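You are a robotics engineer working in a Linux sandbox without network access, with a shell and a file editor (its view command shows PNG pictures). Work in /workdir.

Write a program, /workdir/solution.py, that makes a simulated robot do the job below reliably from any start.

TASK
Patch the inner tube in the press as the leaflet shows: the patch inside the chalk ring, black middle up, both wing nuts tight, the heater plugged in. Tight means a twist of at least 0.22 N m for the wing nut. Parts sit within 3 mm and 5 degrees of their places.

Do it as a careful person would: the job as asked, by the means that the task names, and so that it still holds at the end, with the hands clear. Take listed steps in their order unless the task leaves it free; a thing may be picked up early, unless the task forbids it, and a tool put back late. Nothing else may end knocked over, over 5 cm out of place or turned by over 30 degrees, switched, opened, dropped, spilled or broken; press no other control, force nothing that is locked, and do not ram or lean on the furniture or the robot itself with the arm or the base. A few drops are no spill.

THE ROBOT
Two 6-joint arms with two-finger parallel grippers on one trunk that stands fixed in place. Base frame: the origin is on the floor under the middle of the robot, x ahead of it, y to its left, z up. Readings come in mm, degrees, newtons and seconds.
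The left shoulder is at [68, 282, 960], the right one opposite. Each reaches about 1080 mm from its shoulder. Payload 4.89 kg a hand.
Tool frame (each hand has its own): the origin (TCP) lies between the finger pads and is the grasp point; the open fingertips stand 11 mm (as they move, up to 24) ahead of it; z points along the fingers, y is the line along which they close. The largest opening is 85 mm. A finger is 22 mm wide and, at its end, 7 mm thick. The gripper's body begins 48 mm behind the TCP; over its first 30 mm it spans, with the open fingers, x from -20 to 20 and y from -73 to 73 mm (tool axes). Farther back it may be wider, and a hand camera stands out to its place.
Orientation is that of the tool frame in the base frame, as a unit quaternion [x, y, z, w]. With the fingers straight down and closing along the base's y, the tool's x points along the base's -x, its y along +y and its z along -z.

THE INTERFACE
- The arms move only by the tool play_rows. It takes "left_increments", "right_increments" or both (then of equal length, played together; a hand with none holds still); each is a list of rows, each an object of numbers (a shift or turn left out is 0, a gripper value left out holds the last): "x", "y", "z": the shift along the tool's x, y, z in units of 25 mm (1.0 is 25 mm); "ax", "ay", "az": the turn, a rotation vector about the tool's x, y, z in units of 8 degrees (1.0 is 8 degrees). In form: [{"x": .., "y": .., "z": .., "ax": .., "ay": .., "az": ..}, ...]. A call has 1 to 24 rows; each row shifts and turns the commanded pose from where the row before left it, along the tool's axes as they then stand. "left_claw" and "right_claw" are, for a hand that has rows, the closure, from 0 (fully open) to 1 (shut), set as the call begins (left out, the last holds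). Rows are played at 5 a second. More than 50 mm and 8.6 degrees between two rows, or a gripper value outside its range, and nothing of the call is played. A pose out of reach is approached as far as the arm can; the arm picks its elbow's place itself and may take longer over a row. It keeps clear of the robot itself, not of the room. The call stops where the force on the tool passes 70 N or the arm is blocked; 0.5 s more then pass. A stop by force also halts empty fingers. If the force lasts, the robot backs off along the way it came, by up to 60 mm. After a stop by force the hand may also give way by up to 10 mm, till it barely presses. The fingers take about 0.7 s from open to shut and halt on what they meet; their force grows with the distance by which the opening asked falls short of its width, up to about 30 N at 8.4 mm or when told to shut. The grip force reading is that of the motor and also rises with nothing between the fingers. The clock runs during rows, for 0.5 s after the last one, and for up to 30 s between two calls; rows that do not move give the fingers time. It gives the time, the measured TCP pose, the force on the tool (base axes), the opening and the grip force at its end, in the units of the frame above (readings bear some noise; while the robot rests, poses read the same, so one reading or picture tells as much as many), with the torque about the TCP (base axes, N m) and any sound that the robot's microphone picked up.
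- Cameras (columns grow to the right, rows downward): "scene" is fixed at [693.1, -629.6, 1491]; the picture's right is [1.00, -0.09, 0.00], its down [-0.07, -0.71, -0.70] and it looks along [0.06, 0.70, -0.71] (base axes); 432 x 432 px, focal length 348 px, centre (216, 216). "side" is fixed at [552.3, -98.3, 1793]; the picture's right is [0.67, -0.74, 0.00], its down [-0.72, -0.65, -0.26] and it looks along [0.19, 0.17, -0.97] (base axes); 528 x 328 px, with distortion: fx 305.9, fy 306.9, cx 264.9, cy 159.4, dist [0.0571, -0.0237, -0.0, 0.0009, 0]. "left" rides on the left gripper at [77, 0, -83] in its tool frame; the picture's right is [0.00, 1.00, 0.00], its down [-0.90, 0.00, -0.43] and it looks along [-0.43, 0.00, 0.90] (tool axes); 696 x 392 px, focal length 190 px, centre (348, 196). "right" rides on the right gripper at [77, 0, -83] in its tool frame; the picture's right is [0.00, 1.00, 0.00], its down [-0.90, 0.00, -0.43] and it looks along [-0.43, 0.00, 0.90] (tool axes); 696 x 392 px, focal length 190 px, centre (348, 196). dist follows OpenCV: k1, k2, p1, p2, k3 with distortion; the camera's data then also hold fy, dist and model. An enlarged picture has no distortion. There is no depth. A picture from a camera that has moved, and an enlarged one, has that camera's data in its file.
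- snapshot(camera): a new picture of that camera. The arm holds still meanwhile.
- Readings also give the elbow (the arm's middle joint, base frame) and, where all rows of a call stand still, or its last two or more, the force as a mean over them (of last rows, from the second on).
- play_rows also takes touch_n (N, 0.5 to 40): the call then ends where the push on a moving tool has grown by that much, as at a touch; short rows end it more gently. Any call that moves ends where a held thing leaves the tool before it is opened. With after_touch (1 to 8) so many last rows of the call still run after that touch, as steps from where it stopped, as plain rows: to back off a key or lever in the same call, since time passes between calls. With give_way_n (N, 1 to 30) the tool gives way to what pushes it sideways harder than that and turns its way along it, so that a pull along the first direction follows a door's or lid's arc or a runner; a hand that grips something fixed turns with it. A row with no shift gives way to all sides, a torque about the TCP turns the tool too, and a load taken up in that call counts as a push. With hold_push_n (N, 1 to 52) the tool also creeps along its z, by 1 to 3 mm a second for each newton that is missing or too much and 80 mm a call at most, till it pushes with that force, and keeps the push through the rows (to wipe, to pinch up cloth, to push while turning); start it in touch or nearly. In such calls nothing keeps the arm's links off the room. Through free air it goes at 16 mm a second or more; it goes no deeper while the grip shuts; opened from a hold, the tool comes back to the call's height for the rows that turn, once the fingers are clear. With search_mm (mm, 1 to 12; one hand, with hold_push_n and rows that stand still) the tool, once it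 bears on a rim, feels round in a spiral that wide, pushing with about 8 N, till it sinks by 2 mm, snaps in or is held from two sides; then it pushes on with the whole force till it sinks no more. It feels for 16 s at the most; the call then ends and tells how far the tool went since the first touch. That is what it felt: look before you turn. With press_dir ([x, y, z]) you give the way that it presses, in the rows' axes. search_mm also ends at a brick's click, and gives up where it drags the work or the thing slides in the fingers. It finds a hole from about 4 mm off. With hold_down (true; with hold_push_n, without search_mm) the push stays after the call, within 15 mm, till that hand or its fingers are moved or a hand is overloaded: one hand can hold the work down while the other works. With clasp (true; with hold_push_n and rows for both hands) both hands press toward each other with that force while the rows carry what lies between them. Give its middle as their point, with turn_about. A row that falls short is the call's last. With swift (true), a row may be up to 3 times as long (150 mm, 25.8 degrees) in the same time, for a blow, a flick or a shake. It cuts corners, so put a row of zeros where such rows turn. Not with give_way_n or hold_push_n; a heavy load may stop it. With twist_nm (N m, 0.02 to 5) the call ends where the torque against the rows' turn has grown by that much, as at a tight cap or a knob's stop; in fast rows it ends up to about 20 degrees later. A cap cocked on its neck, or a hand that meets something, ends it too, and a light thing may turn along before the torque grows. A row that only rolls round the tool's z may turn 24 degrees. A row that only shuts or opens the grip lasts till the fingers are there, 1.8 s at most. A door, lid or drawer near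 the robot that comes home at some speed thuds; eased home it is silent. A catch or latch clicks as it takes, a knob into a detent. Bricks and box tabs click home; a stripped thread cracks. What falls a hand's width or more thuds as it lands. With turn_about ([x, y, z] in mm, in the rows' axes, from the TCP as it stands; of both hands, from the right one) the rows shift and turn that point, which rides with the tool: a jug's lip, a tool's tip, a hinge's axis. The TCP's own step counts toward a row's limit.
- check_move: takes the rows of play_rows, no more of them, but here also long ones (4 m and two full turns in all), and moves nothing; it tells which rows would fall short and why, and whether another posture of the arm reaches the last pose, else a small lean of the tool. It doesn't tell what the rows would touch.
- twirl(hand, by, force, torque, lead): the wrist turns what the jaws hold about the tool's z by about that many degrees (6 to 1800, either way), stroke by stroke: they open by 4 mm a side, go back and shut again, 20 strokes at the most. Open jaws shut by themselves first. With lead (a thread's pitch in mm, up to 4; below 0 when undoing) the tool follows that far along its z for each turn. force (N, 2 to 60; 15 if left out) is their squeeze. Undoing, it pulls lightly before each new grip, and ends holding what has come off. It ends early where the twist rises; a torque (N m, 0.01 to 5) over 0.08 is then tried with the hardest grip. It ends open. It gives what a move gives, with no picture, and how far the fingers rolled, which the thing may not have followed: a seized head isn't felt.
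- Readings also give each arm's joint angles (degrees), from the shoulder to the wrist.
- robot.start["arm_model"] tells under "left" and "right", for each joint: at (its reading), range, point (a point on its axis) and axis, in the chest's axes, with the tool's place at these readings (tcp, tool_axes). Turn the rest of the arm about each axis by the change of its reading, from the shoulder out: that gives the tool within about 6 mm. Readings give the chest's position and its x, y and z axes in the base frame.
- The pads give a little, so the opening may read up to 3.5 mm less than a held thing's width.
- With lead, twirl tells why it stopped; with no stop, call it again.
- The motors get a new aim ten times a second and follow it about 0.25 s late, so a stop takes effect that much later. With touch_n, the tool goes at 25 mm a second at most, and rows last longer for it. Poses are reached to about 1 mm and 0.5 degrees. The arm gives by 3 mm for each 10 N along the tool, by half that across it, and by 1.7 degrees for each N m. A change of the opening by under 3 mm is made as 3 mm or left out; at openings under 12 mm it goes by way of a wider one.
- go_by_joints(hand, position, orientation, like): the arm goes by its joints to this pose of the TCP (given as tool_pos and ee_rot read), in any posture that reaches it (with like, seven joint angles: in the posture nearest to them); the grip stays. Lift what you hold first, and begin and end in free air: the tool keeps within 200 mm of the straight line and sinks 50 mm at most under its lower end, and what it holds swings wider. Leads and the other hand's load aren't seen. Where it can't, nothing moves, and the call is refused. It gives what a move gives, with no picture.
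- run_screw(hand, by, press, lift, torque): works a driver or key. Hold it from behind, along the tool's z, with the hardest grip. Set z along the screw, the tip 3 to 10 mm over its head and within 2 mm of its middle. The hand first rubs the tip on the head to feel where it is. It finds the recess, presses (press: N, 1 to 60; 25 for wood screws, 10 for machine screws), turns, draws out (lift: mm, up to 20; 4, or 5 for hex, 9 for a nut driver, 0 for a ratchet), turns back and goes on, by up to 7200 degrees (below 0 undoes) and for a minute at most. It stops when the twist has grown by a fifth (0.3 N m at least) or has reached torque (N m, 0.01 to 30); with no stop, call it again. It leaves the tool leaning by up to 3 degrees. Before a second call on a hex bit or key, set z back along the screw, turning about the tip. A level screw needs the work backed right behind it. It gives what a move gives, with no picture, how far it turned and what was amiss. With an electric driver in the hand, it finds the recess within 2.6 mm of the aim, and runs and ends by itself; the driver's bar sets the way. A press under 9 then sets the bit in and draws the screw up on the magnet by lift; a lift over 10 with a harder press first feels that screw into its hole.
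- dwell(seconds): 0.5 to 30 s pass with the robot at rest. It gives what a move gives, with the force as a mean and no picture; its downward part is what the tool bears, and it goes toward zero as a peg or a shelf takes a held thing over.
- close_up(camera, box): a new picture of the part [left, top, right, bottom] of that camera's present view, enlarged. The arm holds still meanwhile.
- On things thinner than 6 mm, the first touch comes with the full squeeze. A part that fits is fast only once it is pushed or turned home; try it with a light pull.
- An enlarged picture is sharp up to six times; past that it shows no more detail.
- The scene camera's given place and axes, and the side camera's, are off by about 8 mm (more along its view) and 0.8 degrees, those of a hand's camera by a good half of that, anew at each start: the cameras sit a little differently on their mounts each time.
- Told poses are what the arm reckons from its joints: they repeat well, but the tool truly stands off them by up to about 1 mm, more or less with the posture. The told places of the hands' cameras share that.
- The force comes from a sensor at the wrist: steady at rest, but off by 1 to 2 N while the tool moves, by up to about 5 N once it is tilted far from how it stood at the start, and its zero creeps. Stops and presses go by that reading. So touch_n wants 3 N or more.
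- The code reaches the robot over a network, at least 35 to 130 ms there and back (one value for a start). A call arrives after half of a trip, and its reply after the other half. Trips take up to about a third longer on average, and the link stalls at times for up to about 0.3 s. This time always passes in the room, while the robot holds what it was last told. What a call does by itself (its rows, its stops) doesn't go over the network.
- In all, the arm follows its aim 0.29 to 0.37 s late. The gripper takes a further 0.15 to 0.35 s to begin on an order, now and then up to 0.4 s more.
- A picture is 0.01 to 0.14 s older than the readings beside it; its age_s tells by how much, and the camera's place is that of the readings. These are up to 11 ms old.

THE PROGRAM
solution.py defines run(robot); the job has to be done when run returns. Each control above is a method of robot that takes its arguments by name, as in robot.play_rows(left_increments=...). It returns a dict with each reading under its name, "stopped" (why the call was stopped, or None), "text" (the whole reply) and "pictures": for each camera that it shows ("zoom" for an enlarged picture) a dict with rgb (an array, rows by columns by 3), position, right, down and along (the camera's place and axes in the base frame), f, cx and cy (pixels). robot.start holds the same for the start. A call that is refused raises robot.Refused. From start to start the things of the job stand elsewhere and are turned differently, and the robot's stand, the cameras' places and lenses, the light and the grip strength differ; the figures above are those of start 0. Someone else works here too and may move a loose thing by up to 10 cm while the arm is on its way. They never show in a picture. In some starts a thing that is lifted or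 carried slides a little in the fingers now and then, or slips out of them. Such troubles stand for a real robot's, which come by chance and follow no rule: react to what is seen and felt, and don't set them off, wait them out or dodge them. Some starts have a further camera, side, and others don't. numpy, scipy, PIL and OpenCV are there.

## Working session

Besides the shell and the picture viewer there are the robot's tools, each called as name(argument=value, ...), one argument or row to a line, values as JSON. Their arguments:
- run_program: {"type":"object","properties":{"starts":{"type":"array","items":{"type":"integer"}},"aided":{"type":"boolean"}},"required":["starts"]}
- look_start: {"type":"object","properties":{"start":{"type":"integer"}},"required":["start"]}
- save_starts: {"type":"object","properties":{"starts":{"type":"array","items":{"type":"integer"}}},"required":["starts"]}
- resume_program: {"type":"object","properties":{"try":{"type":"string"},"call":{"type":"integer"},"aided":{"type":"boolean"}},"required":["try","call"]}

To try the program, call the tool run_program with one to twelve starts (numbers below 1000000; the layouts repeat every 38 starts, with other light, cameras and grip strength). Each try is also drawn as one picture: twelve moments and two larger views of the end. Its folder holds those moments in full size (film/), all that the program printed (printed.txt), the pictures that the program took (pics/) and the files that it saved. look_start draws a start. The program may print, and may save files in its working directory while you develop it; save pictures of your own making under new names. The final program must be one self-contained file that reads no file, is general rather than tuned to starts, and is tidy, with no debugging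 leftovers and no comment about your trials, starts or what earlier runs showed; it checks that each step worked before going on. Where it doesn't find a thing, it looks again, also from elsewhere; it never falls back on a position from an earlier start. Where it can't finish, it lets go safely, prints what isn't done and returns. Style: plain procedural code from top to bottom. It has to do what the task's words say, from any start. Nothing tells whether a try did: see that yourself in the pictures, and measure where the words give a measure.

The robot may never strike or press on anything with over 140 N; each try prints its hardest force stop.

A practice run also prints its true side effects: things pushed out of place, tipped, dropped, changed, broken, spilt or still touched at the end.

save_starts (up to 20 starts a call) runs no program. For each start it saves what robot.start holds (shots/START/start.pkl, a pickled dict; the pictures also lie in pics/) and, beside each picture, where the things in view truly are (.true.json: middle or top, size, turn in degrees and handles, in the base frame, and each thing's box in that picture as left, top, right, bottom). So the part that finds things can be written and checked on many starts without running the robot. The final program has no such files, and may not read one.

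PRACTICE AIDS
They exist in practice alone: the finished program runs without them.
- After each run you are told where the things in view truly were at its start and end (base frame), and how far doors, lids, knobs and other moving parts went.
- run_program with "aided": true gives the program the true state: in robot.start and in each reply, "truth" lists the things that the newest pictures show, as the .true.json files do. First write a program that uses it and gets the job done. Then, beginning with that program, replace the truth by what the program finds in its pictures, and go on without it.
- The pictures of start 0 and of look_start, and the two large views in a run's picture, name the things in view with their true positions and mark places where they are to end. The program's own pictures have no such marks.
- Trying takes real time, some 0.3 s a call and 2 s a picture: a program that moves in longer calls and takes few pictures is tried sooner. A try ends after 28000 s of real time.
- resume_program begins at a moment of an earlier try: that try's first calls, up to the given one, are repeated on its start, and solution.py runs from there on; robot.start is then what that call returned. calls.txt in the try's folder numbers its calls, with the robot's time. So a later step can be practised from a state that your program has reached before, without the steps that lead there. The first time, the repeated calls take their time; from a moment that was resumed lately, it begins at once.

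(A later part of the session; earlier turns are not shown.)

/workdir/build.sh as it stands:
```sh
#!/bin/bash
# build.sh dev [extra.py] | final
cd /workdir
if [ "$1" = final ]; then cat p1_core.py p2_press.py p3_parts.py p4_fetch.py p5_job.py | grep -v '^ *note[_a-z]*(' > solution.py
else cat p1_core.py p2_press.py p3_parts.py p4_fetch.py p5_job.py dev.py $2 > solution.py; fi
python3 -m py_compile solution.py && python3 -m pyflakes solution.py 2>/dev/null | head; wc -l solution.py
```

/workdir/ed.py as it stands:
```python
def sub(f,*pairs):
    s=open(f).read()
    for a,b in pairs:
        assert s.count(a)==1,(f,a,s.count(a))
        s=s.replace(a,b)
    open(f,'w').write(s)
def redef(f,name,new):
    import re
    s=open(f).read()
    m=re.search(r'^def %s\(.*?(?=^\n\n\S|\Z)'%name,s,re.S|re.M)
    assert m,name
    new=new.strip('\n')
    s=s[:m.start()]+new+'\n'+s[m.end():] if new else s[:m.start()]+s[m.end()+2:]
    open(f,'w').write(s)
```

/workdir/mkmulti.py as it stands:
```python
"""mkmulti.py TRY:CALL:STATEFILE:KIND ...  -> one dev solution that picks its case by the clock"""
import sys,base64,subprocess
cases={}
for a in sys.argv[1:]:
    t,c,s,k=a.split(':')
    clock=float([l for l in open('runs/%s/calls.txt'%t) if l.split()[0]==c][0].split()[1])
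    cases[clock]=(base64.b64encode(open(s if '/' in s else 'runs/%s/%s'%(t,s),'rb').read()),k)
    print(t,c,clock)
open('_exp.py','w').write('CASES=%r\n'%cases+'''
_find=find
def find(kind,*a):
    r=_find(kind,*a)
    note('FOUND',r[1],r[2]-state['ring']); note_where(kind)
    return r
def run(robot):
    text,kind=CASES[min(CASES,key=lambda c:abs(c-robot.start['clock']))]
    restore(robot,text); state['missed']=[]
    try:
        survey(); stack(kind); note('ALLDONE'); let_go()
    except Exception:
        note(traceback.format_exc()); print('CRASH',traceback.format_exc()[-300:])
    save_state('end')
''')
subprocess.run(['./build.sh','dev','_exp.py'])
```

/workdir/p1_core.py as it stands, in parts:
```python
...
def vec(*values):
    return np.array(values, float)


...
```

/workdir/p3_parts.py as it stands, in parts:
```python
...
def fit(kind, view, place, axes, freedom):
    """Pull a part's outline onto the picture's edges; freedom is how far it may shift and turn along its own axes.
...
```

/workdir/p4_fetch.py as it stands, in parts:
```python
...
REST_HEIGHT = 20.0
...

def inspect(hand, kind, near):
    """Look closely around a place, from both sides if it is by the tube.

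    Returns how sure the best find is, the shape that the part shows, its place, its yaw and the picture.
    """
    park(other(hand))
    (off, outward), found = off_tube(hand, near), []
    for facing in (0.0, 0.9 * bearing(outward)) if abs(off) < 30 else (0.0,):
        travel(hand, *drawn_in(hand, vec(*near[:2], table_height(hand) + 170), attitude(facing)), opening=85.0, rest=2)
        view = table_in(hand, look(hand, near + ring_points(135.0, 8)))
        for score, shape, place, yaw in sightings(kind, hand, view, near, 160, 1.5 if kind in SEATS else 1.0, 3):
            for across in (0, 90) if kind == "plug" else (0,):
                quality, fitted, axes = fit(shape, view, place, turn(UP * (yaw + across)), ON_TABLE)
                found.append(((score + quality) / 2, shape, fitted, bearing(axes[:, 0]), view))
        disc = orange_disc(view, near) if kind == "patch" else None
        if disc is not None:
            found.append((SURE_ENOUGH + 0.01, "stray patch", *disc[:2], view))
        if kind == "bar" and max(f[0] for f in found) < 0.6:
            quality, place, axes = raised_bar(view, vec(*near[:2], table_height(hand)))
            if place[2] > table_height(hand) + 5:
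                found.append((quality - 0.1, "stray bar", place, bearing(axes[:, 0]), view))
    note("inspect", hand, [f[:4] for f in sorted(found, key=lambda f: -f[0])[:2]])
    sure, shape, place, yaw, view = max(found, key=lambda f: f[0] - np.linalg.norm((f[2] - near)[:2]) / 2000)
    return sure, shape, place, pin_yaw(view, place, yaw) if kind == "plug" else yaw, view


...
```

```bash
cd /workdir && python3 - <<'E'
from ed import sub
sub('p4_fetch.py',('''def inspect(hand, kind, near):
''','''def right_size(view, place):
    """Whether the patch looks as large as it would at this height; that tells its rest from the table."""
    fitted = fit("patch", view, place, np.eye(3), vec(20, 20, 30, 0.01, 0.01, 0.01))[1]
    return abs(fitted[2] - place[2]) < REST_HEIGHT / 2


def inspect(hand, kind, near):
'''),('''                found.append(((score + quality) / 2, shape''','''                quality *= kind != "patch" or right_size(view, fitted)
                found.append(((score + quality) / 2, shape'''))
E
ls runs/106_start170/*.pkl; sed -n 84,92p runs/106_start170/calls.txt; python3 mkmulti.py 106_start170:89:state_70.pkl:patch; grep -v "likely\|truth\|yield\|stack\|hover\|reached\|grasp" runs/106_start179/log.txt | sed -n '/STEP patch/,$p' | cut -c1-130 | head -120
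```

```text
runs/106_start170/fits.pkl
runs/106_start170/state_48.pkl
runs/106_start170/state_70.pkl
runs/106_start170/state_end.pkl
runs/106_start170/views.pkl
84 125.9 s play_rows
85 128.7 s play_rows
86 135.8 s play_rows
87 139.1 s play_rows
88 140.4 s play_rows
89 141.8 s play_rows
90 144.4 s play_rows
91 144.4 s close_up
92 145.1 s snapshot
1728 solution.py
106_start170 89 141.8
57 #32 STEP patch
64 #35 inspect right ((0.90 patch [654.4 100.4 759.8] 6.68) (0.48 stray patch [655.5 100.4 759.0] -86.90))
64 #35 FOUND patch [-85.5 165.6 -20.6]
64 #37   where patch (((-85 166 -19) 0))
75 #45 gripped patch 39.10 [6.4] [-0.71 0.31 -0.21] [-0.10 0.30 0.30]
79 #47 DROP patch [-37.8 97.3 40.5]
80 #50   where patch (((-45 107 -32) 18))
85 #54 placed patch (0.00 0.00) [0.00 0.00 0.00]
88 #57 inspect right ((0.73 patch [690.7 41.8 759.8] -15.33) (0.72 patch [695.9 42.9 739.8] 3.82))
88 #57 FOUND patch [-49.1 107.1 -20.6]
88 #59   where patch (((-45 107 -32) 18))
98 #67 gripped patch 37.20 [0.00] [0.65 0.84 0.79] [0.20 0.00 0.10]
104 #71 inspect right ((0.78 patch [690.3 42.2 759.8] 15.59) (0.75 patch [696.4 42.3 739.8] 8.47))
104 #71 FOUND patch [-49.6 107.4 -20.6]
104 #73   where patch (((-45 107 -32) 18))
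116 #83 gripped patch 37.20 [0.10] [-0.28 -0.68 0.49] [-0.40 -0.20 0.00]
122 #87 inspect right ((0.79 patch [689.8 42.0 759.8] 16.57) (0.73 patch [696.3 42.1 739.8] 7.60))
122 #87 FOUND patch [-50.1 107.3 -20.6]
122 #89   where patch (((-45 107 -32) 18))
125 #91 stray ([694.5 41.7 741.7] -93.33 37.89)
130 #93 stopped touch [693.7 41.5 801.4] [-0.80 0.20 0.90]
132 #94 stray gripped patch 280 0 [-0.85 -0.17 38.4] 37.20
134 #95 not lifted None 37.20 [-0.30 0.20 -0.40]
142 #98 stopped touch [694.7 41.8 776.4] [-0.40 0.50 1.70]
142 #98 sliding patch [-54.2 9.6 0.00] [0.15 0.13 15.3] (-60.00 [0.00 0.00]) [-0.40 0.50 1.70]
147 #99 slid [-14.3 2.13 13.9] [1.30 0.60 5.3] None
150 #100 slid [-51.4 8.1 2.19] [2.70 -0.50 4.8] None
156 #103 inspect right ((0.90 patch [693.5 44.6 739.8] 9.04) (0.85 patch [683.4 44.9 759.8] 19.57))
156 #103 FOUND patch [-46.4 109.8 -40.6]
156 #105   where patch (((-46 110 -39) 0))
171 #114 gripped patch 37.90 [1.00] [-10.8 1.48 3.7] [0.70 3.3 6.7]
179 #118 inspect right ((0.89 patch [693.8 44.3 739.8] 8.89) (0.85 patch [687.8 44.1 759.8] 19.60))
179 #118 FOUND patch [-46.1 109.5 -40.6]
179 #120   where patch (((-45 110 -39) 0))
194 #128 gripped patch 37.20 [2.10] [-12.2 1.07 3.7] [2.50 2.60 5.2]
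201 #132 inspect right ((0.89 patch [693.3 44.0 739.8] 9.11) (0.83 patch [687.5 43.8 759.8] 19.50))
201 #132 FOUND patch [-46.6 109.2 -40.6]
201 #134   where patch (((-46 110 -39) 0))
204 #136 stray ([694.1 44.3 731.8] -178.10 39.10)
210 #138 stopped touch [694.1 44.6 772.7] [-0.30 -0.30 1.00]
211 #139 stray gripped patch 330 0 [-0.30 -0.14 21.3] 37.20
214 #140 not lifted None 36.70 [0.10 0.00 -0.20]
221 #143 stopped touch [694.4 44.6 766.5] [-0.50 -0.40 1.30]
221 #143 sliding patch [-55.0 0.00 0.00] [0.30 0.26 5.4] (-60.00 [0.00 0.00]) [-0.50 -0.40 1.30]
227 #144 slid [-14.6 -0.44 5.3] [3.4 1.40 5.6] None
230 #145 slid [-52.8 -1.04 5.2] [3.6 0.30 5.7] None
235 #148 inspect right ((0.90 patch [645.5 44.0 739.8] 8.81) (0.86 patch [639.2 43.8 759.8] 19.53))
235 #148 FOUND patch [-94.4 109.2 -40.6]
235 #150   where patch (((-94 110 -39) 0))
248 #158 gripped patch 39.60 [10.8] [0.61 -0.43 1.19] [-0.30 0.20 3.1]
253 #160 DROP patch [-25.8 79.6 37.3]
254 #163   where patch (((-47 106 -32) 160))
259 #167 placed patch (0.00 0.00) [0.00 0.00 0.00]
268 #172 inspect right ((0.48 stray patch [693.5 40.4 745.3] -103.80) (0.48 stray patch [686.7 43.0 737.2] -45.04))
268 #172 FOUND patch [-46.4 105.6 -35.1]
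268 #174   where patch (((-47 106 -32) 160))
274 #176 stray ([692.7 40.5 741.8] -84.48 37.65)
279 #178 stopped touch [692.7 39.9 800.4] [-0.10 0.40 0.80]
281 #179 stray gripped patch 290 0 [0.04 -0.63 37.5] 37.20
283 #180 not lifted None 37.20 [0.10 0.10 -0.30]
290 #183 stopped touch [692.7 40.9 776.8] [-0.30 0.70 1.20]
290 #183 sliding patch [-51.7 18.8 0.00] [0.04 0.37 15.7] (-60.00 [0.00 0.00]) [-0.30 0.70 1.20]
296 #184 slid [-13.2 6.2 13.1] [1.60 -0.10 6.0] None
299 #185 slid [-49.4 19.4 2.39] [2.90 -1.50 5.3] None
304 #188 inspect right ((0.52 patch [692.7 44.8 739.8] 8.94) (0.48 stray patch [693.3 44.7 740.3] -102.96))
304 #188 FOUND patch [-47.2 110.1 -40.6]
304 #190   where patch ()
320 #200 gripped patch 37.20 [1.30] [-12.1 0.26 3.7] [1.40 0.20 6.4]
328 #204 inspect right ((0.51 patch [690.7 44.5 739.8] 8.72) (0.48 stray patch [693.0 44.5 735.2] 170.40))
328 #204 FOUND patch [-49.2 109.7 -40.6]
328 #206   where patch (((-48 110 -39) 180))
343 #213 gripped patch 37.20 [0.50] [-7.9 1.44 3.4] [-0.30 3.1 6.6]
351 #217 inspect right ((0.50 patch [692.3 44.2 739.8] 6.64) (0.48 stray patch [694.3 44.2 735.8] -86.81))
351 #217 FOUND patch [-47.6 109.4 -40.6]
351 #219   where patch (((-47 110 -39) 180))
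354 #221 stray ([695.7 43.1 738.3] 165.99 29.90)
359 #223 stopped touch [695.9 43.5 772.5] [-0.20 0.20 1.30]
361 #224 stray gripped patch 340 0 [0.43 0.27 14.7] 37.20
363 #225 not lifted None 37.20 [0.00 0.50 0.10]
375 #229 stopped touch [698.0 39.1 768.5] [0.10 0.10 0.50]
375 #229 sliding patch [0.00 55.0 0.00] [0.28 -0.48 5.3] (120.00 [-7.5 13.0]) [0.10 0.10 0.50]
380 #230 slid [-0.22 15.6 5.0] [0.10 -3.2 4.2] None
384 #231 slid [-0.72 54.6 5.3] [0.30 -3.5 4.2] None
391 #234 inspect right ((0.52 patch [692.2 88.0 739.8] -5.54) (0.48 stray patch [694.4 87.8 735.4] -128.20))
391 #234 FOUND patch [-47.7 153.2 -40.6]
391 #236   where patch ()
402 #244 gripped patch 39.60 [8.7] [-0.10 -0.06 1.09] [-0.60 -0.30 2.00]
405 #246 held patch 0.59 39.60 [-0.16 -0.39 -0.00] [-0.12 0.62 0.02]
412 #253 stopped touch [739.1 -65.7 802.5] [0.20 0.00 1.00]
412 #253 lowered patch [-0.01 -0.46 0.30] 0.03 [0.20 0.00 1.00]
415 #256 placed patch (0.59 0.59) [0.24 -0.35 -0.00]
425 #266 gripped patch 39.60 [9.1] [0.22 0.01 1.09] [-0.60 0.80 2.70]
434 #275   where patch (((-37 0 42) 129))
446 #278 stopped touch [584.5 -164.9 767.1] [1.40 0.70 -0.90]
455 #282 inspect right ((0.91 patch [585.5 -159.9 739.8] 9.04) (0.86 patch [579.5 -159.1 759.8] 19.54))
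455 #282 FOUND patch [-154.4 -94.7 -40.6]
455 #284   where patch (((-154 -94 -39) 0))
466 #292 gripped patch 39.60 [10.9] [-0.15 0.68 1.19] [-0.40 -0.50 3.3]
469 #294 held patch 0.96 39.60 [0.02 -0.26 -0.01] [0.01 1.52 0.01]
477 #301 stopped touch [738.3 -65.4 802.5] [-0.20 0.10 1.60]
477 #301 lowered patch [-0.13 -0.07 0.21] 0.11 [-0.20 0.10 1.60]
480 #304 placed patch (1.00 1.00) [-0.51 -0.21 -0.00]
480 #306 STEP plate
482 #308 inspect right ((0.91 plate [612.1 -56.2 739.8] 9.40) (0.21 plate [693.8 -128.4 739.8] 0.81))
482 #308 FOUND plate [-127.8 9.1 -40.6]
482 #310   where plate (((-127 10 -36) 0))
494 #318 gripped plate 53.50 [41.7] [0.61 0.78 0.14] [-0.20 0.10 0.90]
499 #320 DROP plate [-44.9 78.7 38.9]
500 #323   where plate (((-56 101 -28) 19))
506 #327 placed plate (0.27 0.14) [-0.42 -0.36 0.00]
508 #330 inspect right ((0.51 plate [683.7 34.5 739.8] -0.95) (0.20 plate [692.5 -110.7 739.8] -2.08))
508 #330 FOUND plate [-56.2 99.8 -40.6]
508 #332   where plate (((-56 101 -28) 19))
516 #336 stopped touch [662.6 34.7 773.7] [-0.40 0.50 0.80]
527 #339 gripped plate 48.70 [7.3] [-4.7 3.4 6.2] [0.20 1.20 11.7]
535 #343 inspect right ((0.71 plate [701.0 39.2 739.8] 11.61) (0.21 plate [647.5 112.2 739.8] 2.31))
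535 #343 FOUND plate [-38.9 104.4 -40.6]
535 #345   where plate (((-39 104 -28) 19))
546 #352 stopped touch [665.8 37.8 775.9] [0.20 -0.10 0.30]
551 #354 gripped plate 63.60 [0.60] [-21.0 1.85 3.8] [-4.0 3.5 7.3]
```

resume_program(
  try="106_start170",
  call=89,
  aided=true,
)

```text
start 170: the program ran to its end; ended at 189 s after 33 calls; force stops 0; side effects: none; picture: runs/107_start170/film.png
truly, at the start (base frame, mm): rubber patch middle [785.0, -13.0, 761.0], turned -111.0 degrees; round mould plate middle [911.0, 73.0, 744.0], turned 43.0 degrees; heater block middle [808.0, 182.0, 762.0], turned -93.0 degrees; clamp bar middle [952.0, -469.0, 745.0], turned -101.0 degrees; wing nut middle [748.0, -307.0, 750.0], turned 177.0 degrees; wing nut middle [745.0, -181.0, 750.0], turned -97.0 degrees; heater plug middle [1005.0, -309.0, 749.0], turned 87.0 degrees
truly, at the end (base frame, mm): rubber patch middle [890.0, -166.0, 781.0], turned -114.0 degrees; round mould plate middle [911.0, 73.0, 744.0], turned 43.0 degrees; heater block middle [808.0, 182.0, 762.0], turned -93.0 degrees; clamp bar middle [952.0, -469.0, 745.0], turned -101.0 degrees; wing nut middle [748.0, -307.0, 750.0], turned 177.0 degrees; wing nut middle [745.0, -181.0, 750.0], turned -97.0 degrees; heater plug middle [1005.0, -309.0, 749.0], turned 87.0 degrees
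```

```bash
cd /workdir; mkdir -p old/v10 && cp p?_*.py old/v10/ && ./build.sh final && cp solution.py final_v10.py && cat > lint.py <<'E'
import ast,re
s=open('solution.py').read(); t=ast.parse(s)
names=[n.name for n in t.body if isinstance(n,(ast.FunctionDef,ast.ClassDef))]+[x.id for n in t.body if isinstance(n,ast.Assign) for g in n.targets for x in ast.walk(g) if isinstance(x,ast.Name)]
print('unused',[n for n in names if len(re.findall(r'\b%s\b'%n,s))<2])
for f in ast.walk(t):
    if isinstance(f,ast.FunctionDef):
        st={x.id for x in ast.walk(f) if isinstance(x,ast.Name) and isinstance(x.ctx,ast.Store)}|{a.arg for a in f.args.args}
        ld={x.id for x in ast.walk(f) if isinstance(x,ast.Name) and isinstance(x.ctx,ast.Load)}
        if st-ld-{'_'}: print('unused local',f.name,st-ld-{'_'})
print('long',[i+1 for i,l in enumerate(s.split('\n')) if len(l)>120])
print('dev',re.findall(r'.*\b(?:note\w*|truth|open\(|pickle|start \d).*',s))
E
python3 lint.py
```

```text
1605 solution.py
unused []
long []
dev []
```

run_program(
  starts=[220,221,222,223,224,225,226,227,228,229,230,231],
)

```text
start 220: the program ran to its end; ended at 815 s after 466 calls; force stops 0; side effects: none; picture: runs/108_start220/film.png
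truly, at the start (base frame, mm): rubber patch middle [741.0, 56.0, 761.0], turned -62.0 degrees; round mould plate middle [701.0, 93.0, 744.0], turned 140.0 degrees; heater block middle [733.0, 194.0, 762.0], turned 92.0 degrees; clamp bar middle [802.0, -321.0, 745.0], turned 114.0 degrees; wing nut middle [713.0, -161.0, 750.0], turned 164.0 degrees; wing nut middle [669.0, 111.0, 750.0], turned -95.0 degrees; heater plug middle [997.0, -200.0, 749.0], turned 83.0 degrees
truly, at the end (base frame, mm): rubber patch middle [840.0, -64.0, 781.0], turned -84.0 degrees; round mould plate middle [841.0, -65.0, 787.0], turned 157.0 degrees; heater block middle [841.0, -65.0, 813.0], turned 90.0 degrees; clamp bar middle [839.0, -66.0, 822.0], turned 90.0 degrees; wing nut middle [786.0, -65.0, 837.0], turned 164.0 degrees; wing nut middle [894.0, -65.0, 837.0], turned 150.0 degrees; heater plug middle [840.0, -65.0, 848.0], turned 0.0 degrees; blue lead middle [729.0, 461.0, 743.0]; orange lead middle [729.0, 559.0, 743.0]

start 221: the program ran to its end; ended at 819 s after 466 calls; force stops 0; side effects: none; picture: runs/108_start221/film.png
truly, at the start (base frame, mm): rubber patch middle [584.0, 62.0, 761.0], turned -105.0 degrees; round mould plate middle [600.0, -39.0, 744.0], turned 87.0 degrees; heater block middle [651.0, 274.0, 762.0], turned 161.0 degrees; clamp bar middle [618.0, -201.0, 745.0], turned -67.0 degrees; wing nut middle [651.0, -107.0, 750.0], turned 112.0 degrees; wing nut middle [647.0, -309.0, 750.0], turned -99.0 degrees; heater plug middle [903.0, -144.0, 749.0], turned 89.0 degrees; patch rest middle [584.0, 62.0, 750.0], turned -105.0 degrees
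truly, at the end (base frame, mm): rubber patch middle [741.0, -16.0, 781.0], turned -141.0 degrees; round mould plate middle [741.0, -16.0, 787.0], turned 61.0 degrees; heater block middle [740.0, -15.0, 813.0], turned 90.0 degrees; clamp bar middle [741.0, -15.0, 822.0], turned -90.0 degrees; wing nut middle [686.0, -15.0, 837.0], turned 166.0 degrees; wing nut middle [794.0, -15.0, 837.0], turned 161.0 degrees; heater plug middle [740.0, -16.0, 848.0], turned 0.0 degrees; blue lead middle [629.0, 511.0, 743.0]; orange lead middle [629.0, 609.0, 743.0]; blue plug middle [726.0, 488.0, 746.0], turned -90.0 degrees; blue plug middle [726.0, 534.0, 746.0], turned -90.0 degrees; orange plug middle [726.0, 586.0, 746.0], turned -90.0 degrees

start 222: the program ran to its end; ended at 834 s after 498 calls; force stops 0; side effects: none; picture: runs/108_start222/film.png
truly, at the start (base frame, mm): rubber patch middle [643.0, 69.0, 761.0], turned -97.0 degrees; round mould plate middle [643.0, -26.0, 744.0], turned 29.0 degrees; heater block middle [728.0, 244.0, 762.0], turned -104.0 degrees; clamp bar middle [680.0, -386.0, 745.0], turned -88.0 degrees; wing nut middle [665.0, -117.0, 750.0], turned 49.0 degrees; wing nut middle [698.0, -225.0, 750.0], turned -85.0 degrees; heater plug middle [909.0, -139.0, 749.0], turned 88.0 degrees; blue lead middle [679.0, 461.0, 743.0]; blue plug middle [776.0, 438.0, 746.0], turned -90.0 degrees; blue plug middle [776.0, 484.0, 746.0], turned -90.0 degrees; orange plug middle [776.0, 536.0, 746.0], turned -90.0 degrees; orange lead middle [679.0, 559.0, 743.0]; patch rest middle [643.0, 69.0, 750.0], turned -97.0 degrees; orange plug middle [776.0, 582.0, 746.0], turned -90.0 degrees
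truly, at the end (base frame, mm): rubber patch middle [790.0, -66.0, 781.0], turned -133.0 degrees; round mould plate middle [791.0, -66.0, 787.0], turned 3.0 degrees; heater block middle [790.0, -65.0, 813.0], turned -91.0 degrees; clamp bar middle [790.0, -66.0, 822.0], turned -90.0 degrees; wing nut middle [844.0, -65.0, 837.0], turned -21.0 degrees; wing nut middle [736.0, -65.0, 837.0], turned 167.0 degrees; heater plug middle [790.0, -65.0, 848.0], turned 0.0 degrees; blue lead middle [679.0, 461.0, 743.0]; orange lead middle [679.0, 559.0, 743.0]; blue plug middle [776.0, 438.0, 746.0], turned -90.0 degrees; blue plug middle [776.0, 484.0, 746.0], turned -90.0 degrees

start 223: the program ran to its end; ended at 827 s after 460 calls; force stops 0; side effects: none; picture: runs/108_start223/film.png
truly, at the start (base frame, mm): rubber patch middle [680.0, 95.0, 761.0], turned -110.0 degrees; round mould plate middle [666.0, 286.0, 744.0], turned -178.0 degrees; heater block middle [840.0, 343.0, 762.0], turned -1.0 degrees; clamp bar middle [740.0, -321.0, 745.0], turned 160.0 degrees; wing nut middle [685.0, -89.0, 750.0], turned -141.0 degrees; wing nut middle [728.0, -192.0, 750.0], turned 84.0 degrees; heater plug middle [940.0, -154.0, 749.0], turned 87.0 degrees; blue lead middle [729.0, 511.0, 743.0]; blue plug middle [826.0, 488.0, 746.0], turned -90.0 degrees; patch rest middle [680.0, 95.0, 750.0], turned -110.0 degrees; blue plug middle [826.0, 534.0, 746.0], turned -90.0 degrees; orange lead middle [729.0, 609.0, 743.0]; orange plug middle [826.0, 586.0, 746.0], turned -90.0 degrees; orange plug middle [826.0, 632.0, 746.0], turned -90.0 degrees
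truly, at the end (base frame, mm): rubber patch middle [840.0, -15.0, 781.0], turned -147.0 degrees; round mould plate middle [841.0, -15.0, 787.0], turned -172.0 degrees; heater block middle [841.0, -15.0, 813.0], turned -90.0 degrees; clamp bar middle [840.0, -15.0, 822.0], turned 90.0 degrees; wing nut middle [894.0, -15.0, 837.0], turned 169.0 degrees; wing nut middle [786.0, -15.0, 837.0], turned -27.0 degrees; heater plug middle [841.0, -16.0, 848.0], turned 0.0 degrees; blue lead middle [729.0, 511.0, 743.0]; orange lead middle [729.0, 609.0, 743.0]

start 224: the program ran to its end; ended at 1477 s after 709 calls; force stops 0; side effects: none; picture: runs/108_start224/film.png
truly, at the start (base frame, mm): rubber patch middle [659.0, 66.0, 761.0], turned -71.0 degrees; round mould plate middle [706.0, 180.0, 744.0], turned 145.0 degrees; heater block middle [650.0, 275.0, 762.0], turned -86.0 degrees; clamp bar middle [573.0, -353.0, 745.0], turned -5.0 degrees; wing nut middle [599.0, -215.0, 750.0], turned -92.0 degrees; wing nut middle [670.0, -213.0, 750.0], turned 157.0 degrees; heater plug middle [869.0, -143.0, 749.0], turned 95.0 degrees; patch rest middle [659.0, 66.0, 750.0], turned -71.0 degrees; blue lead middle [629.0, 461.0, 743.0]; blue plug middle [726.0, 438.0, 746.0], turned -90.0 degrees; blue plug middle [726.0, 484.0, 746.0], turned -90.0 degrees; orange lead middle [629.0, 559.0, 743.0]; orange plug middle [726.0, 536.0, 746.0], turned -90.0 degrees
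truly, at the end (base frame, mm): rubber patch middle [740.0, -65.0, 781.0], turned -94.0 degrees; round mould plate middle [740.0, -65.0, 787.0], turned 150.0 degrees; heater block middle [740.0, -65.0, 813.0], turned -91.0 degrees; clamp bar middle [741.0, -65.0, 822.0], turned 90.0 degrees; wing nut middle [794.0, -65.0, 837.0], turned -27.0 degrees; wing nut middle [686.0, -65.0, 837.0], turned -16.0 degrees; heater plug middle [740.0, -65.0, 848.0], turned 0.0 degrees; blue lead middle [629.0, 461.0, 743.0]; orange lead middle [629.0, 559.0, 743.0]; blue plug middle [726.0, 438.0, 746.0], turned -90.0 degrees; blue plug middle [726.0, 484.0, 746.0], turned -90.0 degrees; orange plug middle [726.0, 536.0, 746.0], turned -90.0 degrees; orange plug middle [726.0, 582.0, 746.0], turned -90.0 degrees

start 225: the program ran to its end; ended at 914 s after 557 calls; force stops 0; side effects: none; picture: runs/108_start225/film.png
truly, at the start (base frame, mm): rubber patch middle [607.0, 60.0, 761.0], turned -58.0 degrees; round mould plate middle [706.0, 140.0, 744.0], turned -99.0 degrees; heater block middle [608.0, 237.0, 762.0], turned -93.0 degrees; clamp bar middle [753.0, -346.0, 745.0], turned 2.0 degrees; wing nut middle [571.0, -25.0, 750.0], turned 80.0 degrees; wing nut middle [670.0, -357.0, 750.0], turned -155.0 degrees; heater plug middle [866.0, -230.0, 749.0], turned 87.0 degrees; patch rest middle [607.0, 60.0, 750.0], turned -58.0 degrees; blue lead middle [629.0, 411.0, 743.0]; blue plug middle [726.0, 388.0, 746.0], turned -90.0 degrees
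truly, at the end (base frame, mm): rubber patch middle [741.0, -115.0, 781.0], turned -94.0 degrees; round mould plate middle [742.0, -114.0, 787.0], turned -110.0 degrees; heater block middle [741.0, -114.0, 813.0], turned -90.0 degrees; clamp bar middle [740.0, -115.0, 822.0], turned 90.0 degrees; wing nut middle [794.0, -115.0, 837.0], turned -21.0 degrees; wing nut middle [686.0, -115.0, 837.0], turned 160.0 degrees; heater plug middle [741.0, -114.0, 849.0], turned -1.0 degrees; blue lead middle [629.0, 411.0, 743.0]; orange lead middle [629.0, 509.0, 743.0]; blue plug middle [726.0, 434.0, 746.0], turned -90.0 degrees; orange plug middle [726.0, 486.0, 746.0], turned -90.0 degrees; blue plug middle [726.0, 388.0, 746.0], turned -90.0 degrees; orange plug middle [726.0, 532.0, 746.0], turned -90.0 degrees; purple plug middle [726.0, 584.0, 746.0], turned -90.0 degrees

start 226: the program ran to its end; ended at 758 s after 444 calls; force stops 0; side effects: none; picture: runs/108_start226/film.png
truly, at the start (base frame, mm): rubber patch middle [706.0, 171.0, 761.0], turned -88.0 degrees; round mould plate middle [794.0, 164.0, 744.0], turned -20.0 degrees; heater block middle [682.0, 385.0, 762.0], turned 173.0 degrees; clamp bar middle [842.0, -358.0, 745.0], turned -90.0 degrees; wing nut middle [761.0, -159.0, 750.0], turned -71.0 degrees; wing nut middle [686.0, -3.0, 750.0], turned -175.0 degrees; heater plug middle [946.0, -140.0, 749.0], turned 95.0 degrees; patch rest middle [706.0, 171.0, 750.0], turned -88.0 degrees; blue lead middle [729.0, 511.0, 743.0]
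truly, at the end (base frame, mm): rubber patch middle [841.0, -16.0, 781.0], turned -126.0 degrees; round mould plate middle [841.0, -16.0, 787.0], turned -17.0 degrees; heater block middle [840.0, -15.0, 813.0], turned 90.0 degrees; clamp bar middle [840.0, -15.0, 822.0], turned -90.0 degrees; wing nut middle [786.0, -15.0, 837.0], turned -26.0 degrees; wing nut middle [894.0, -15.0, 837.0], turned 167.0 degrees; heater plug middle [840.0, -15.0, 848.0], turned 0.0 degrees; blue lead middle [729.0, 511.0, 743.0]; orange lead middle [729.0, 609.0, 743.0]

start 227: the program ran to its end; ended at 722 s after 415 calls; force stops 0; side effects: none; picture: runs/108_start227/film.png
truly, at the start (base frame, mm): rubber patch middle [764.0, 75.0, 761.0], turned -77.0 degrees; round mould plate middle [685.0, -91.0, 744.0], turned -76.0 degrees; heater block middle [700.0, 202.0, 762.0], turned 9.0 degrees; clamp bar middle [770.0, -410.0, 745.0], turned 26.0 degrees; wing nut middle [702.0, -198.0, 750.0], turned 40.0 degrees; wing nut middle [668.0, -256.0, 750.0], turned -104.0 degrees; heater plug middle [954.0, -279.0, 749.0], turned 87.0 degrees; blue lead middle [729.0, 361.0, 743.0]; blue plug middle [826.0, 338.0, 746.0], turned -90.0 degrees; blue plug middle [826.0, 384.0, 746.0], turned -90.0 degrees; orange lead middle [729.0, 459.0, 743.0]; orange plug middle [826.0, 436.0, 746.0], turned -90.0 degrees; patch rest middle [764.0, 75.0, 750.0], turned -77.0 degrees; orange plug middle [826.0, 482.0, 746.0], turned -90.0 degrees; purple plug middle [826.0, 534.0, 746.0], turned -90.0 degrees
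truly, at the end (base frame, mm): rubber patch middle [840.0, -165.0, 781.0], turned -100.0 degrees; round mould plate middle [840.0, -166.0, 787.0], turned -89.0 degrees; heater block middle [840.0, -165.0, 813.0], turned -91.0 degrees; clamp bar middle [840.0, -166.0, 822.0], turned 90.0 degrees; wing nut middle [786.0, -165.0, 837.0], turned -10.0 degrees; wing nut middle [894.0, -165.0, 837.0], turned 151.0 degrees; heater plug middle [839.0, -165.0, 848.0], turned 0.0 degrees; orange lead middle [729.0, 459.0, 743.0]; blue lead middle [729.0, 361.0, 743.0]

start 228: the program ran to its end; ended at 784 s after 453 calls; force stops 0; side effects: none; picture: runs/108_start228/film.png
truly, at the start (base frame, mm): rubber patch middle [625.0, 129.0, 761.0], turned -68.0 degrees; round mould plate middle [695.0, 226.0, 744.0], turned -110.0 degrees; heater block middle [655.0, 346.0, 762.0], turned -139.0 degrees; clamp bar middle [672.0, -249.0, 745.0], turned 61.0 degrees; wing nut middle [634.0, -76.0, 750.0], turned -149.0 degrees; wing nut middle [637.0, 67.0, 750.0], turned 177.0 degrees; heater plug middle [939.0, -129.0, 749.0], turned 91.0 degrees; patch rest middle [625.0, 129.0, 750.0], turned -68.0 degrees
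truly, at the end (base frame, mm): rubber patch middle [789.0, -14.0, 781.0], turned -104.0 degrees; round mould plate middle [791.0, -15.0, 787.0], turned -149.0 degrees; heater block middle [791.0, -15.0, 813.0], turned -91.0 degrees; clamp bar middle [791.0, -14.0, 822.0], turned 90.0 degrees; wing nut middle [736.0, -15.0, 837.0], turned 155.0 degrees; wing nut middle [844.0, -15.0, 837.0], turned 157.0 degrees; heater plug middle [790.0, -15.0, 848.0], turned 0.0 degrees; blue lead middle [679.0, 511.0, 743.0]; orange lead middle [679.0, 609.0, 743.0]; blue plug middle [776.0, 488.0, 746.0], turned -90.0 degrees

start 229: the program ran to its end; ended at 858 s after 494 calls; force stops 0; side effects: none; picture: runs/108_start229/film.png
truly, at the start (base frame, mm): rubber patch middle [604.0, 108.0, 761.0], turned -78.0 degrees; round mould plate middle [761.0, 135.0, 744.0], turned 122.0 degrees; heater block middle [722.0, 274.0, 762.0], turned -88.0 degrees; clamp bar middle [676.0, -339.0, 745.0], turned 102.0 degrees; wing nut middle [602.0, -29.0, 750.0], turned 21.0 degrees; wing nut middle [647.0, -210.0, 750.0], turned -19.0 degrees; heater plug middle [859.0, -194.0, 749.0], turned 95.0 degrees; patch rest middle [604.0, 108.0, 750.0], turned -78.0 degrees
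truly, at the end (base frame, mm): rubber patch middle [740.0, -66.0, 781.0], turned -115.0 degrees; round mould plate middle [739.0, -65.0, 787.0], turned 147.0 degrees; heater block middle [740.0, -65.0, 813.0], turned -90.0 degrees; clamp bar middle [741.0, -65.0, 822.0], turned 90.0 degrees; wing nut middle [794.0, -65.0, 837.0], turned -69.0 degrees; wing nut middle [686.0, -65.0, 837.0], turned -40.0 degrees; heater plug middle [740.0, -65.0, 848.0], turned 0.0 degrees; blue lead middle [629.0, 461.0, 743.0]; orange lead middle [629.0, 559.0, 743.0]; blue plug middle [726.0, 438.0, 746.0], turned -90.0 degrees; blue plug middle [726.0, 484.0, 746.0], turned -90.0 degrees; orange plug middle [726.0, 536.0, 746.0], turned -90.0 degrees; orange plug middle [726.0, 582.0, 746.0], turned -90.0 degrees

start 230: the program ran to its end; ended at 736 s after 427 calls; force stops 0; side effects: none; picture: runs/108_start230/film.png
truly, at the start (base frame, mm): rubber patch middle [694.0, 38.0, 761.0], turned -85.0 degrees; round mould plate middle [623.0, 113.0, 744.0], turned -77.0 degrees; heater block middle [754.0, 178.0, 762.0], turned 77.0 degrees; clamp bar middle [699.0, -301.0, 745.0], turned 98.0 degrees; wing nut middle [684.0, -218.0, 750.0], turned -62.0 degrees; wing nut middle [757.0, -407.0, 750.0], turned -103.0 degrees; heater plug middle [946.0, -260.0, 749.0], turned 93.0 degrees; patch rest middle [694.0, 38.0, 750.0], turned -85.0 degrees; blue lead middle [679.0, 361.0, 743.0]; blue plug middle [776.0, 338.0, 746.0], turned -90.0 degrees; blue plug middle [776.0, 384.0, 746.0], turned -90.0 degrees; orange plug middle [776.0, 436.0, 746.0], turned -90.0 degrees; orange lead middle [679.0, 459.0, 743.0]
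truly, at the end (base frame, mm): rubber patch middle [790.0, -164.0, 781.0], turned -106.0 degrees; round mould plate middle [790.0, -165.0, 787.0], turned -118.0 degrees; heater block middle [790.0, -165.0, 813.0], turned 90.0 degrees; clamp bar middle [790.0, -164.0, 822.0], turned 90.0 degrees; wing nut middle [844.0, -165.0, 837.0], turned 157.0 degrees; wing nut middle [736.0, -165.0, 837.0], turned 168.0 degrees; heater plug middle [790.0, -165.0, 849.0], turned 0.0 degrees; orange lead middle [679.0, 459.0, 743.0]; blue lead middle [679.0, 361.0, 743.0]; orange plug middle [776.0, 436.0, 746.0], turned -90.0 degrees; orange plug middle [776.0, 482.0, 746.0], turned -90.0 degrees

start 231: the program ran to its end; ended at 782 s after 441 calls; force stops 0; side effects: none; picture: runs/108_start231/film.png
truly, at the start (base frame, mm): rubber patch middle [722.0, 3.0, 761.0], turned -110.0 degrees; round mould plate middle [855.0, 58.0, 744.0], turned -97.0 degrees; heater block middle [796.0, 197.0, 762.0], turned 88.0 degrees; clamp bar middle [813.0, -342.0, 745.0], turned -108.0 degrees; wing nut middle [685.0, -134.0, 750.0], turned 133.0 degrees; wing nut middle [747.0, -84.0, 750.0], turned 46.0 degrees; heater plug middle [938.0, -246.0, 749.0], turned 84.0 degrees; patch rest middle [722.0, 3.0, 750.0], turned -110.0 degrees; blue lead middle [729.0, 411.0, 743.0]; blue plug middle [826.0, 388.0, 746.0], turned -90.0 degrees; blue plug middle [826.0, 434.0, 746.0], turned -90.0 degrees
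truly, at the end (base frame, mm): rubber patch middle [839.0, -115.0, 781.0], turned -132.0 degrees; round mould plate middle [840.0, -115.0, 787.0], turned -39.0 degrees; heater block middle [840.0, -115.0, 813.0], turned 90.0 degrees; clamp bar middle [840.0, -115.0, 822.0], turned -90.0 degrees; wing nut middle [894.0, -115.0, 837.0], turned 157.0 degrees; wing nut middle [786.0, -115.0, 837.0], turned -16.0 degrees; heater plug middle [840.0, -115.0, 848.0], turned 0.0 degrees; blue lead middle [729.0, 411.0, 743.0]; orange lead middle [729.0, 509.0, 743.0]
```

```bash
cd /workdir; wc -c runs/108_*/printed.txt; sed -n 215,430p p5_job.py; cat montage.py
```

```text
0 runs/108_start220/printed.txt
0 runs/108_start221/printed.txt
0 runs/108_start222/printed.txt
0 runs/108_start223/printed.txt
0 runs/108_start224/printed.txt
0 runs/108_start225/printed.txt
0 runs/108_start226/printed.txt
0 runs/108_start227/printed.txt
0 runs/108_start228/printed.txt
0 runs/108_start229/printed.txt
0 runs/108_start230/printed.txt
0 runs/108_start231/printed.txt
0 total
def start_nut(end):
    """Put a wing nut on the near (-1) or far (1) stud and start it on its thread."""
    stud, near = vec(end * STUD_SPAN, 0.0, NUT_START), []
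    wanted = max(HANDS, key=lambda h: min(spare_reach(h, on_press(h, *stud) + UP * 27, FINGERS_DOWN), -3))
    for _ in range(5):
        hand, held = fetch("nut", wanted, stud + UP * 8, near)
        seat = on_press(hand, *stud)
        seated = held is not None and lower(hand, "nut", held, seat, 8.0)
        near = [below(hand)]
        lying = (seat, state["press"][hand][1]) if seated else lying_on_press(hand, "nut", seat)
        if lying is not None and np.linalg.norm(lying[0] - seat) < 3:
            nut = dict(hand=hand, end=end, wings=lying[1])
            if takes_thread(nut):
                state["nuts"].append(nut)
                return nut
    raise Trouble("a wing nut does not go onto its stud")


def run_down(nut):
    """Turn the nut down till it is just above the bar, or bears on it."""
    stops = 0
    while nut["turned"] < LOOSE_TURN - 10 and stops < 3:
        stops = stops + 1 if stroke(nut, min(LOOSE_TURN - nut["turned"], 180.0)) else 0
        check_hold(nut)


def tighten(nut, degrees):
    """Turn the nut in small steps by so many degrees, and on while it bears; True if the wrist measures it tight."""
    hand = nut["hand"]
    wind_back(nut)
    play(hand, [row()] * 3)
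    slack, twist, turned = reading(hand, "wrist_torque")[2], 0.0, 0.0
    grip(hand, 0.0)
    while twist < TIGHT and turned < 160 and (turned < degrees or twist > BEARING):
        step = 5.0 if twist < BEARING else 3.0 if twist < 0.2 else 1.5
        play(hand, [row(rotvec=(0, 0, step))] + [row()] * 2)
        if reading(hand, "wrist_torque")[2] - slack > TIGHT:
            note_trace("!%d" % round((reading(hand, "wrist_torque")[2] - slack) * 100))
            play(hand, [row()] * 4)
        twist, turned = reading(hand, "wrist_torque")[2] - slack, turned + step
        note_trace(round(twist * 100))
    note("tighten", nut["end"], nut["turned"], turned, slack, width(hand), reading(hand, "wrist_force"), state.pop("trace"))
    count_turn(nut, turned)
    check_hold(nut)
    nut["wings"] += WING_PLAY / 2 * (twist > 0.2)
    return twist >= TIGHT


def fasten():
    """Bring both nuts down, then tighten them by turns, so that the stack stays level."""
    for end in (1, -1):
        nut = start_nut(end)
        run_down(nut)
        leave(nut)
        note_stack()
    mate, tight = state["nuts"][0], 0
    for _ in range(40):
        tight = tight + 1 if tighten(nut, max(mate["turned"] + 20 - nut["turned"], 15)) else 0
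        leave(nut)
        if tight == 3:
            note_stack()
            return
        nut, mate = mate, nut
    raise Trouble("the wing nuts do not get tight")


# ---------------------------------------------------------------- the plug

PIN_TIP = vec(26.0, 0.0, 9.0)
PIN_DEPTH = 12.0
PIN_DOWN = np.array([[0.0, 0.0, -1.0], [0.0, -1.0, 0.0], [-1.0, 0.0, 0.0]]).T


def pin_tip(hand, held):
    place, axes = tool(hand)
    return place + axes @ (held[0] + held[1] @ PIN_TIP)


def watch_from_side(hand, point):
    """Put the hand's camera level with a point over the press, looking across the studs' line."""
    axes = attitude(0.0, (0.0, -35.0 * SIDE[hand]))
    eye = point + vec(-10.0, 190.0 * SIDE[hand], 20.0)
    travel(hand, *drawn_in(hand, eye - axes @ state["camera"][hand]["place"], axes), opening=0.0, rest=2)


def plug_from_side(hand, place, frame):
    """The plug's pose as the other hand's camera shows it beside the finger; it may have tipped a long way."""
    (at, axes), offset = tool(hand), on_press(hand) - on_press(other(hand))
    middle = place + frame[:, 2] * 9 - offset
    view = look(other(hand), middle + box_corners((-25, 25), (0,), (-35, 25)))
    if holds(hand, "plug"):
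        view = hiding(view, [at - offset + box_corners((-13, 13), (-9, 9), (-40, 26.5)) @ axes.T])
    quarter = turn((90.0 * SIDE[hand] * np.sign(frame[1, 1]), 0.0, 0.0))
    found = []
    for pitch in (0, -15, 15, -30, 30):
        side = frame @ turn((0, pitch, 0)) @ quarter
        found.append(fit("plug", view, middle - side[:, 2] * 9, side, vec(6, 6, 0.3, 0.3, 0.3, 12)))
    quality, origin, side = max(found, key=lambda f: f[0])
    fitted = side @ quarter.T
    note("side", [f[0] for f in found], origin + side[:, 2] * 9 - middle, Rot.from_matrix(frame.T @ fitted).as_rotvec(degrees=True))
    return quality, origin + side[:, 2] * 9 + offset - fitted[:, 2] * 9, fitted


def aim_pin(hand, held, point):
    """Hold the pin upright 4 mm over a point; returns the plug's pose in the tool frame."""
    for _ in range(3):
        at, axes = tool(hand)
        quality, place, frame = plug_from_side(hand, at + axes @ held[0], axes @ held[1])
        if quality > 0.42:
            slid = axes.T @ (place - at) - held[0]
            held = held[0] + slid * [1, 0, 1], axes.T @ frame
        at, axes = tool_for(held, point + UP * 4 - PIN_DOWN @ PIN_TIP, PIN_DOWN)
        swing = Rot.from_matrix(axes.T @ tool(hand)[1]).magnitude()
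        settle(hand, at + UP * 6 * (swing > 0.06), axes)
        if swing < 0.06:
            break
    note_truth("plug", point + UP * 4)
    return held


def push_home(hand, held, rim, free):
    """Push the pin down, yielding sideways, till it snaps home or goes no further; True if it is in the hole."""
    for _ in range(50):
        force, depth = reading(hand, "wrist_force") - free, rim - pin_tip(hand, held)[2]
        state["snapped"] = "snap" in state["readings"]["text"]
        note("push", depth, force)
        if state["snapped"] or force[2] > (9 if depth < 2.0 else 50) or depth > PIN_DEPTH + 4:
            break
        shift(hand, vec(*np.clip(force[:2] / 8, -0.7, 0.7), -1.2), rest=2)
    shift(hand, UP * max(force[2], 0.0) / 2.5, step=3.0, rest=2)
    note("relaxed", rim - pin_tip(hand, held)[2], reading(hand, "wrist_force") - free)
    return depth > 2.0


def insert(hand, held):
    """Find the socket's top and then its hole by touch, and push the plug in; True if it went in."""
    socket, rim = on_press(hand, z=SOCKET_TOP), None
    for aside in [(0, 7.5), (0, 0), (-2.5, 0), (2.5, 0), (0, -2), (0, 2), (-5, 0), (5, 0)]:
        held = aim_pin(hand, held, socket + vec(*aside, 0))
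        if not holds(hand, "plug"):
            return False
        play(hand, [row()] * 3)
        free = reading(hand, "wrist_force")
        shift(hand, UP * -9, step=1.0, rest=2, touch_n=3.0)
        note("touched", aside, pin_tip(hand, held) - socket)
        if rim is None:
            rim = float(np.clip(pin_tip(hand, held)[2], socket[2] - 2, socket[2] + 2))
        elif push_home(hand, held, rim, free):
            return True
        shift(hand, UP * 6, rest=1)
    return False


def seat_plug(hand, held):
    """Let go of the plug in its socket and see that it is home; if it stands proud, grip it anew and push again."""
    home = on_press(hand, z=SOCKET_TOP - PIN_DEPTH) - PIN_DOWN @ PIN_TIP
    for _ in range(4):
        grip(hand, 45.0)
        shift(hand, tool(hand)[1][:, 2] * -70, rest=2)
        quality, place, _ = plug_from_side(hand, home + UP * 3 * (not state["snapped"]), PIN_DOWN)
        note_stack()
        if quality < 0.35:
            return state["snapped"]
        if place[2] < home[2] + (3.0 if state["snapped"] else 1.5):
            return True
        move(hand, *tool_for(held, vec(*home[:2], place[2]), PIN_DOWN), step=8.0, rest=3)
        free = reading(hand, "wrist_force")
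        grip(hand, 0.0)
        push_home(hand, held, on_press(hand, z=SOCKET_TOP)[2], free)
    return False


def plug_in():
    for _ in range(5):
        hand, held = fetch("plug", "right", UP * (SOCKET_TOP + 12) - PIN_DOWN @ PIN_TIP, [], PIN_DOWN)
        if held is not None:
            watch_from_side(other(hand), on_press(hand, z=SOCKET_TOP + 25))
            if insert(hand, held) and seat_plug(hand, held):
                return
        if holds(hand, "plug"):
            put_back(hand, held)
        survey()
    raise Trouble("the plug does not go home")


# ---------------------------------------------------------------- the job

def let_go():
    """Set down whatever a hand still holds, and take both hands away."""
    for hand in HANDS:
        if reading(hand, "gripper_force") > 2 and width(hand) > 3:
            shift(hand, UP * (table_height(hand) - tool(hand)[0][2]), step=8.0, touch_n=4.0)
            grip(hand, width(hand) + 16)
        park(hand)


def run(robot):
    begin(robot)
    steps = ("patch", "plate", "block", "bar", "wing nuts", "plug")
    try:
        find_press()
        for step in steps:
            note("STEP", step)
            if step in SEATS:
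                stack(step)
            elif step == "plug":
                plug_in()
            else:
                fasten()
            state["done"].append(step)
    except Exception as trouble:
        note_crash()
        print(f"Stopped because {trouble}. Not done:", ", ".join(steps[len(state["done"]):]))
    let_go()
import sys, numpy as np
from PIL import Image, ImageDraw
def montage(files, out, cols, scale=1.0, labels=None):
    ims=[Image.open(f).convert('RGB') if isinstance(f,str) else Image.fromarray(f) for f in files]
    w=int(max(i.width for i in ims)*scale); h=int(max(i.height for i in ims)*scale)
    rows=(len(ims)+cols-1)//cols
    M=Image.new('RGB',(w*cols,h*rows))
    for k,i in enumerate(ims):
        i=i.resize((int(i.width*scale),int(i.height*scale)),Image.LANCZOS)
        d=ImageDraw.Draw(i); d.text((3,3),str(labels[k]) if labels else str(k),fill=(255,255,0))
        M.paste(i,((k%cols)*w,(k//cols)*h))
    M.save(out)
```

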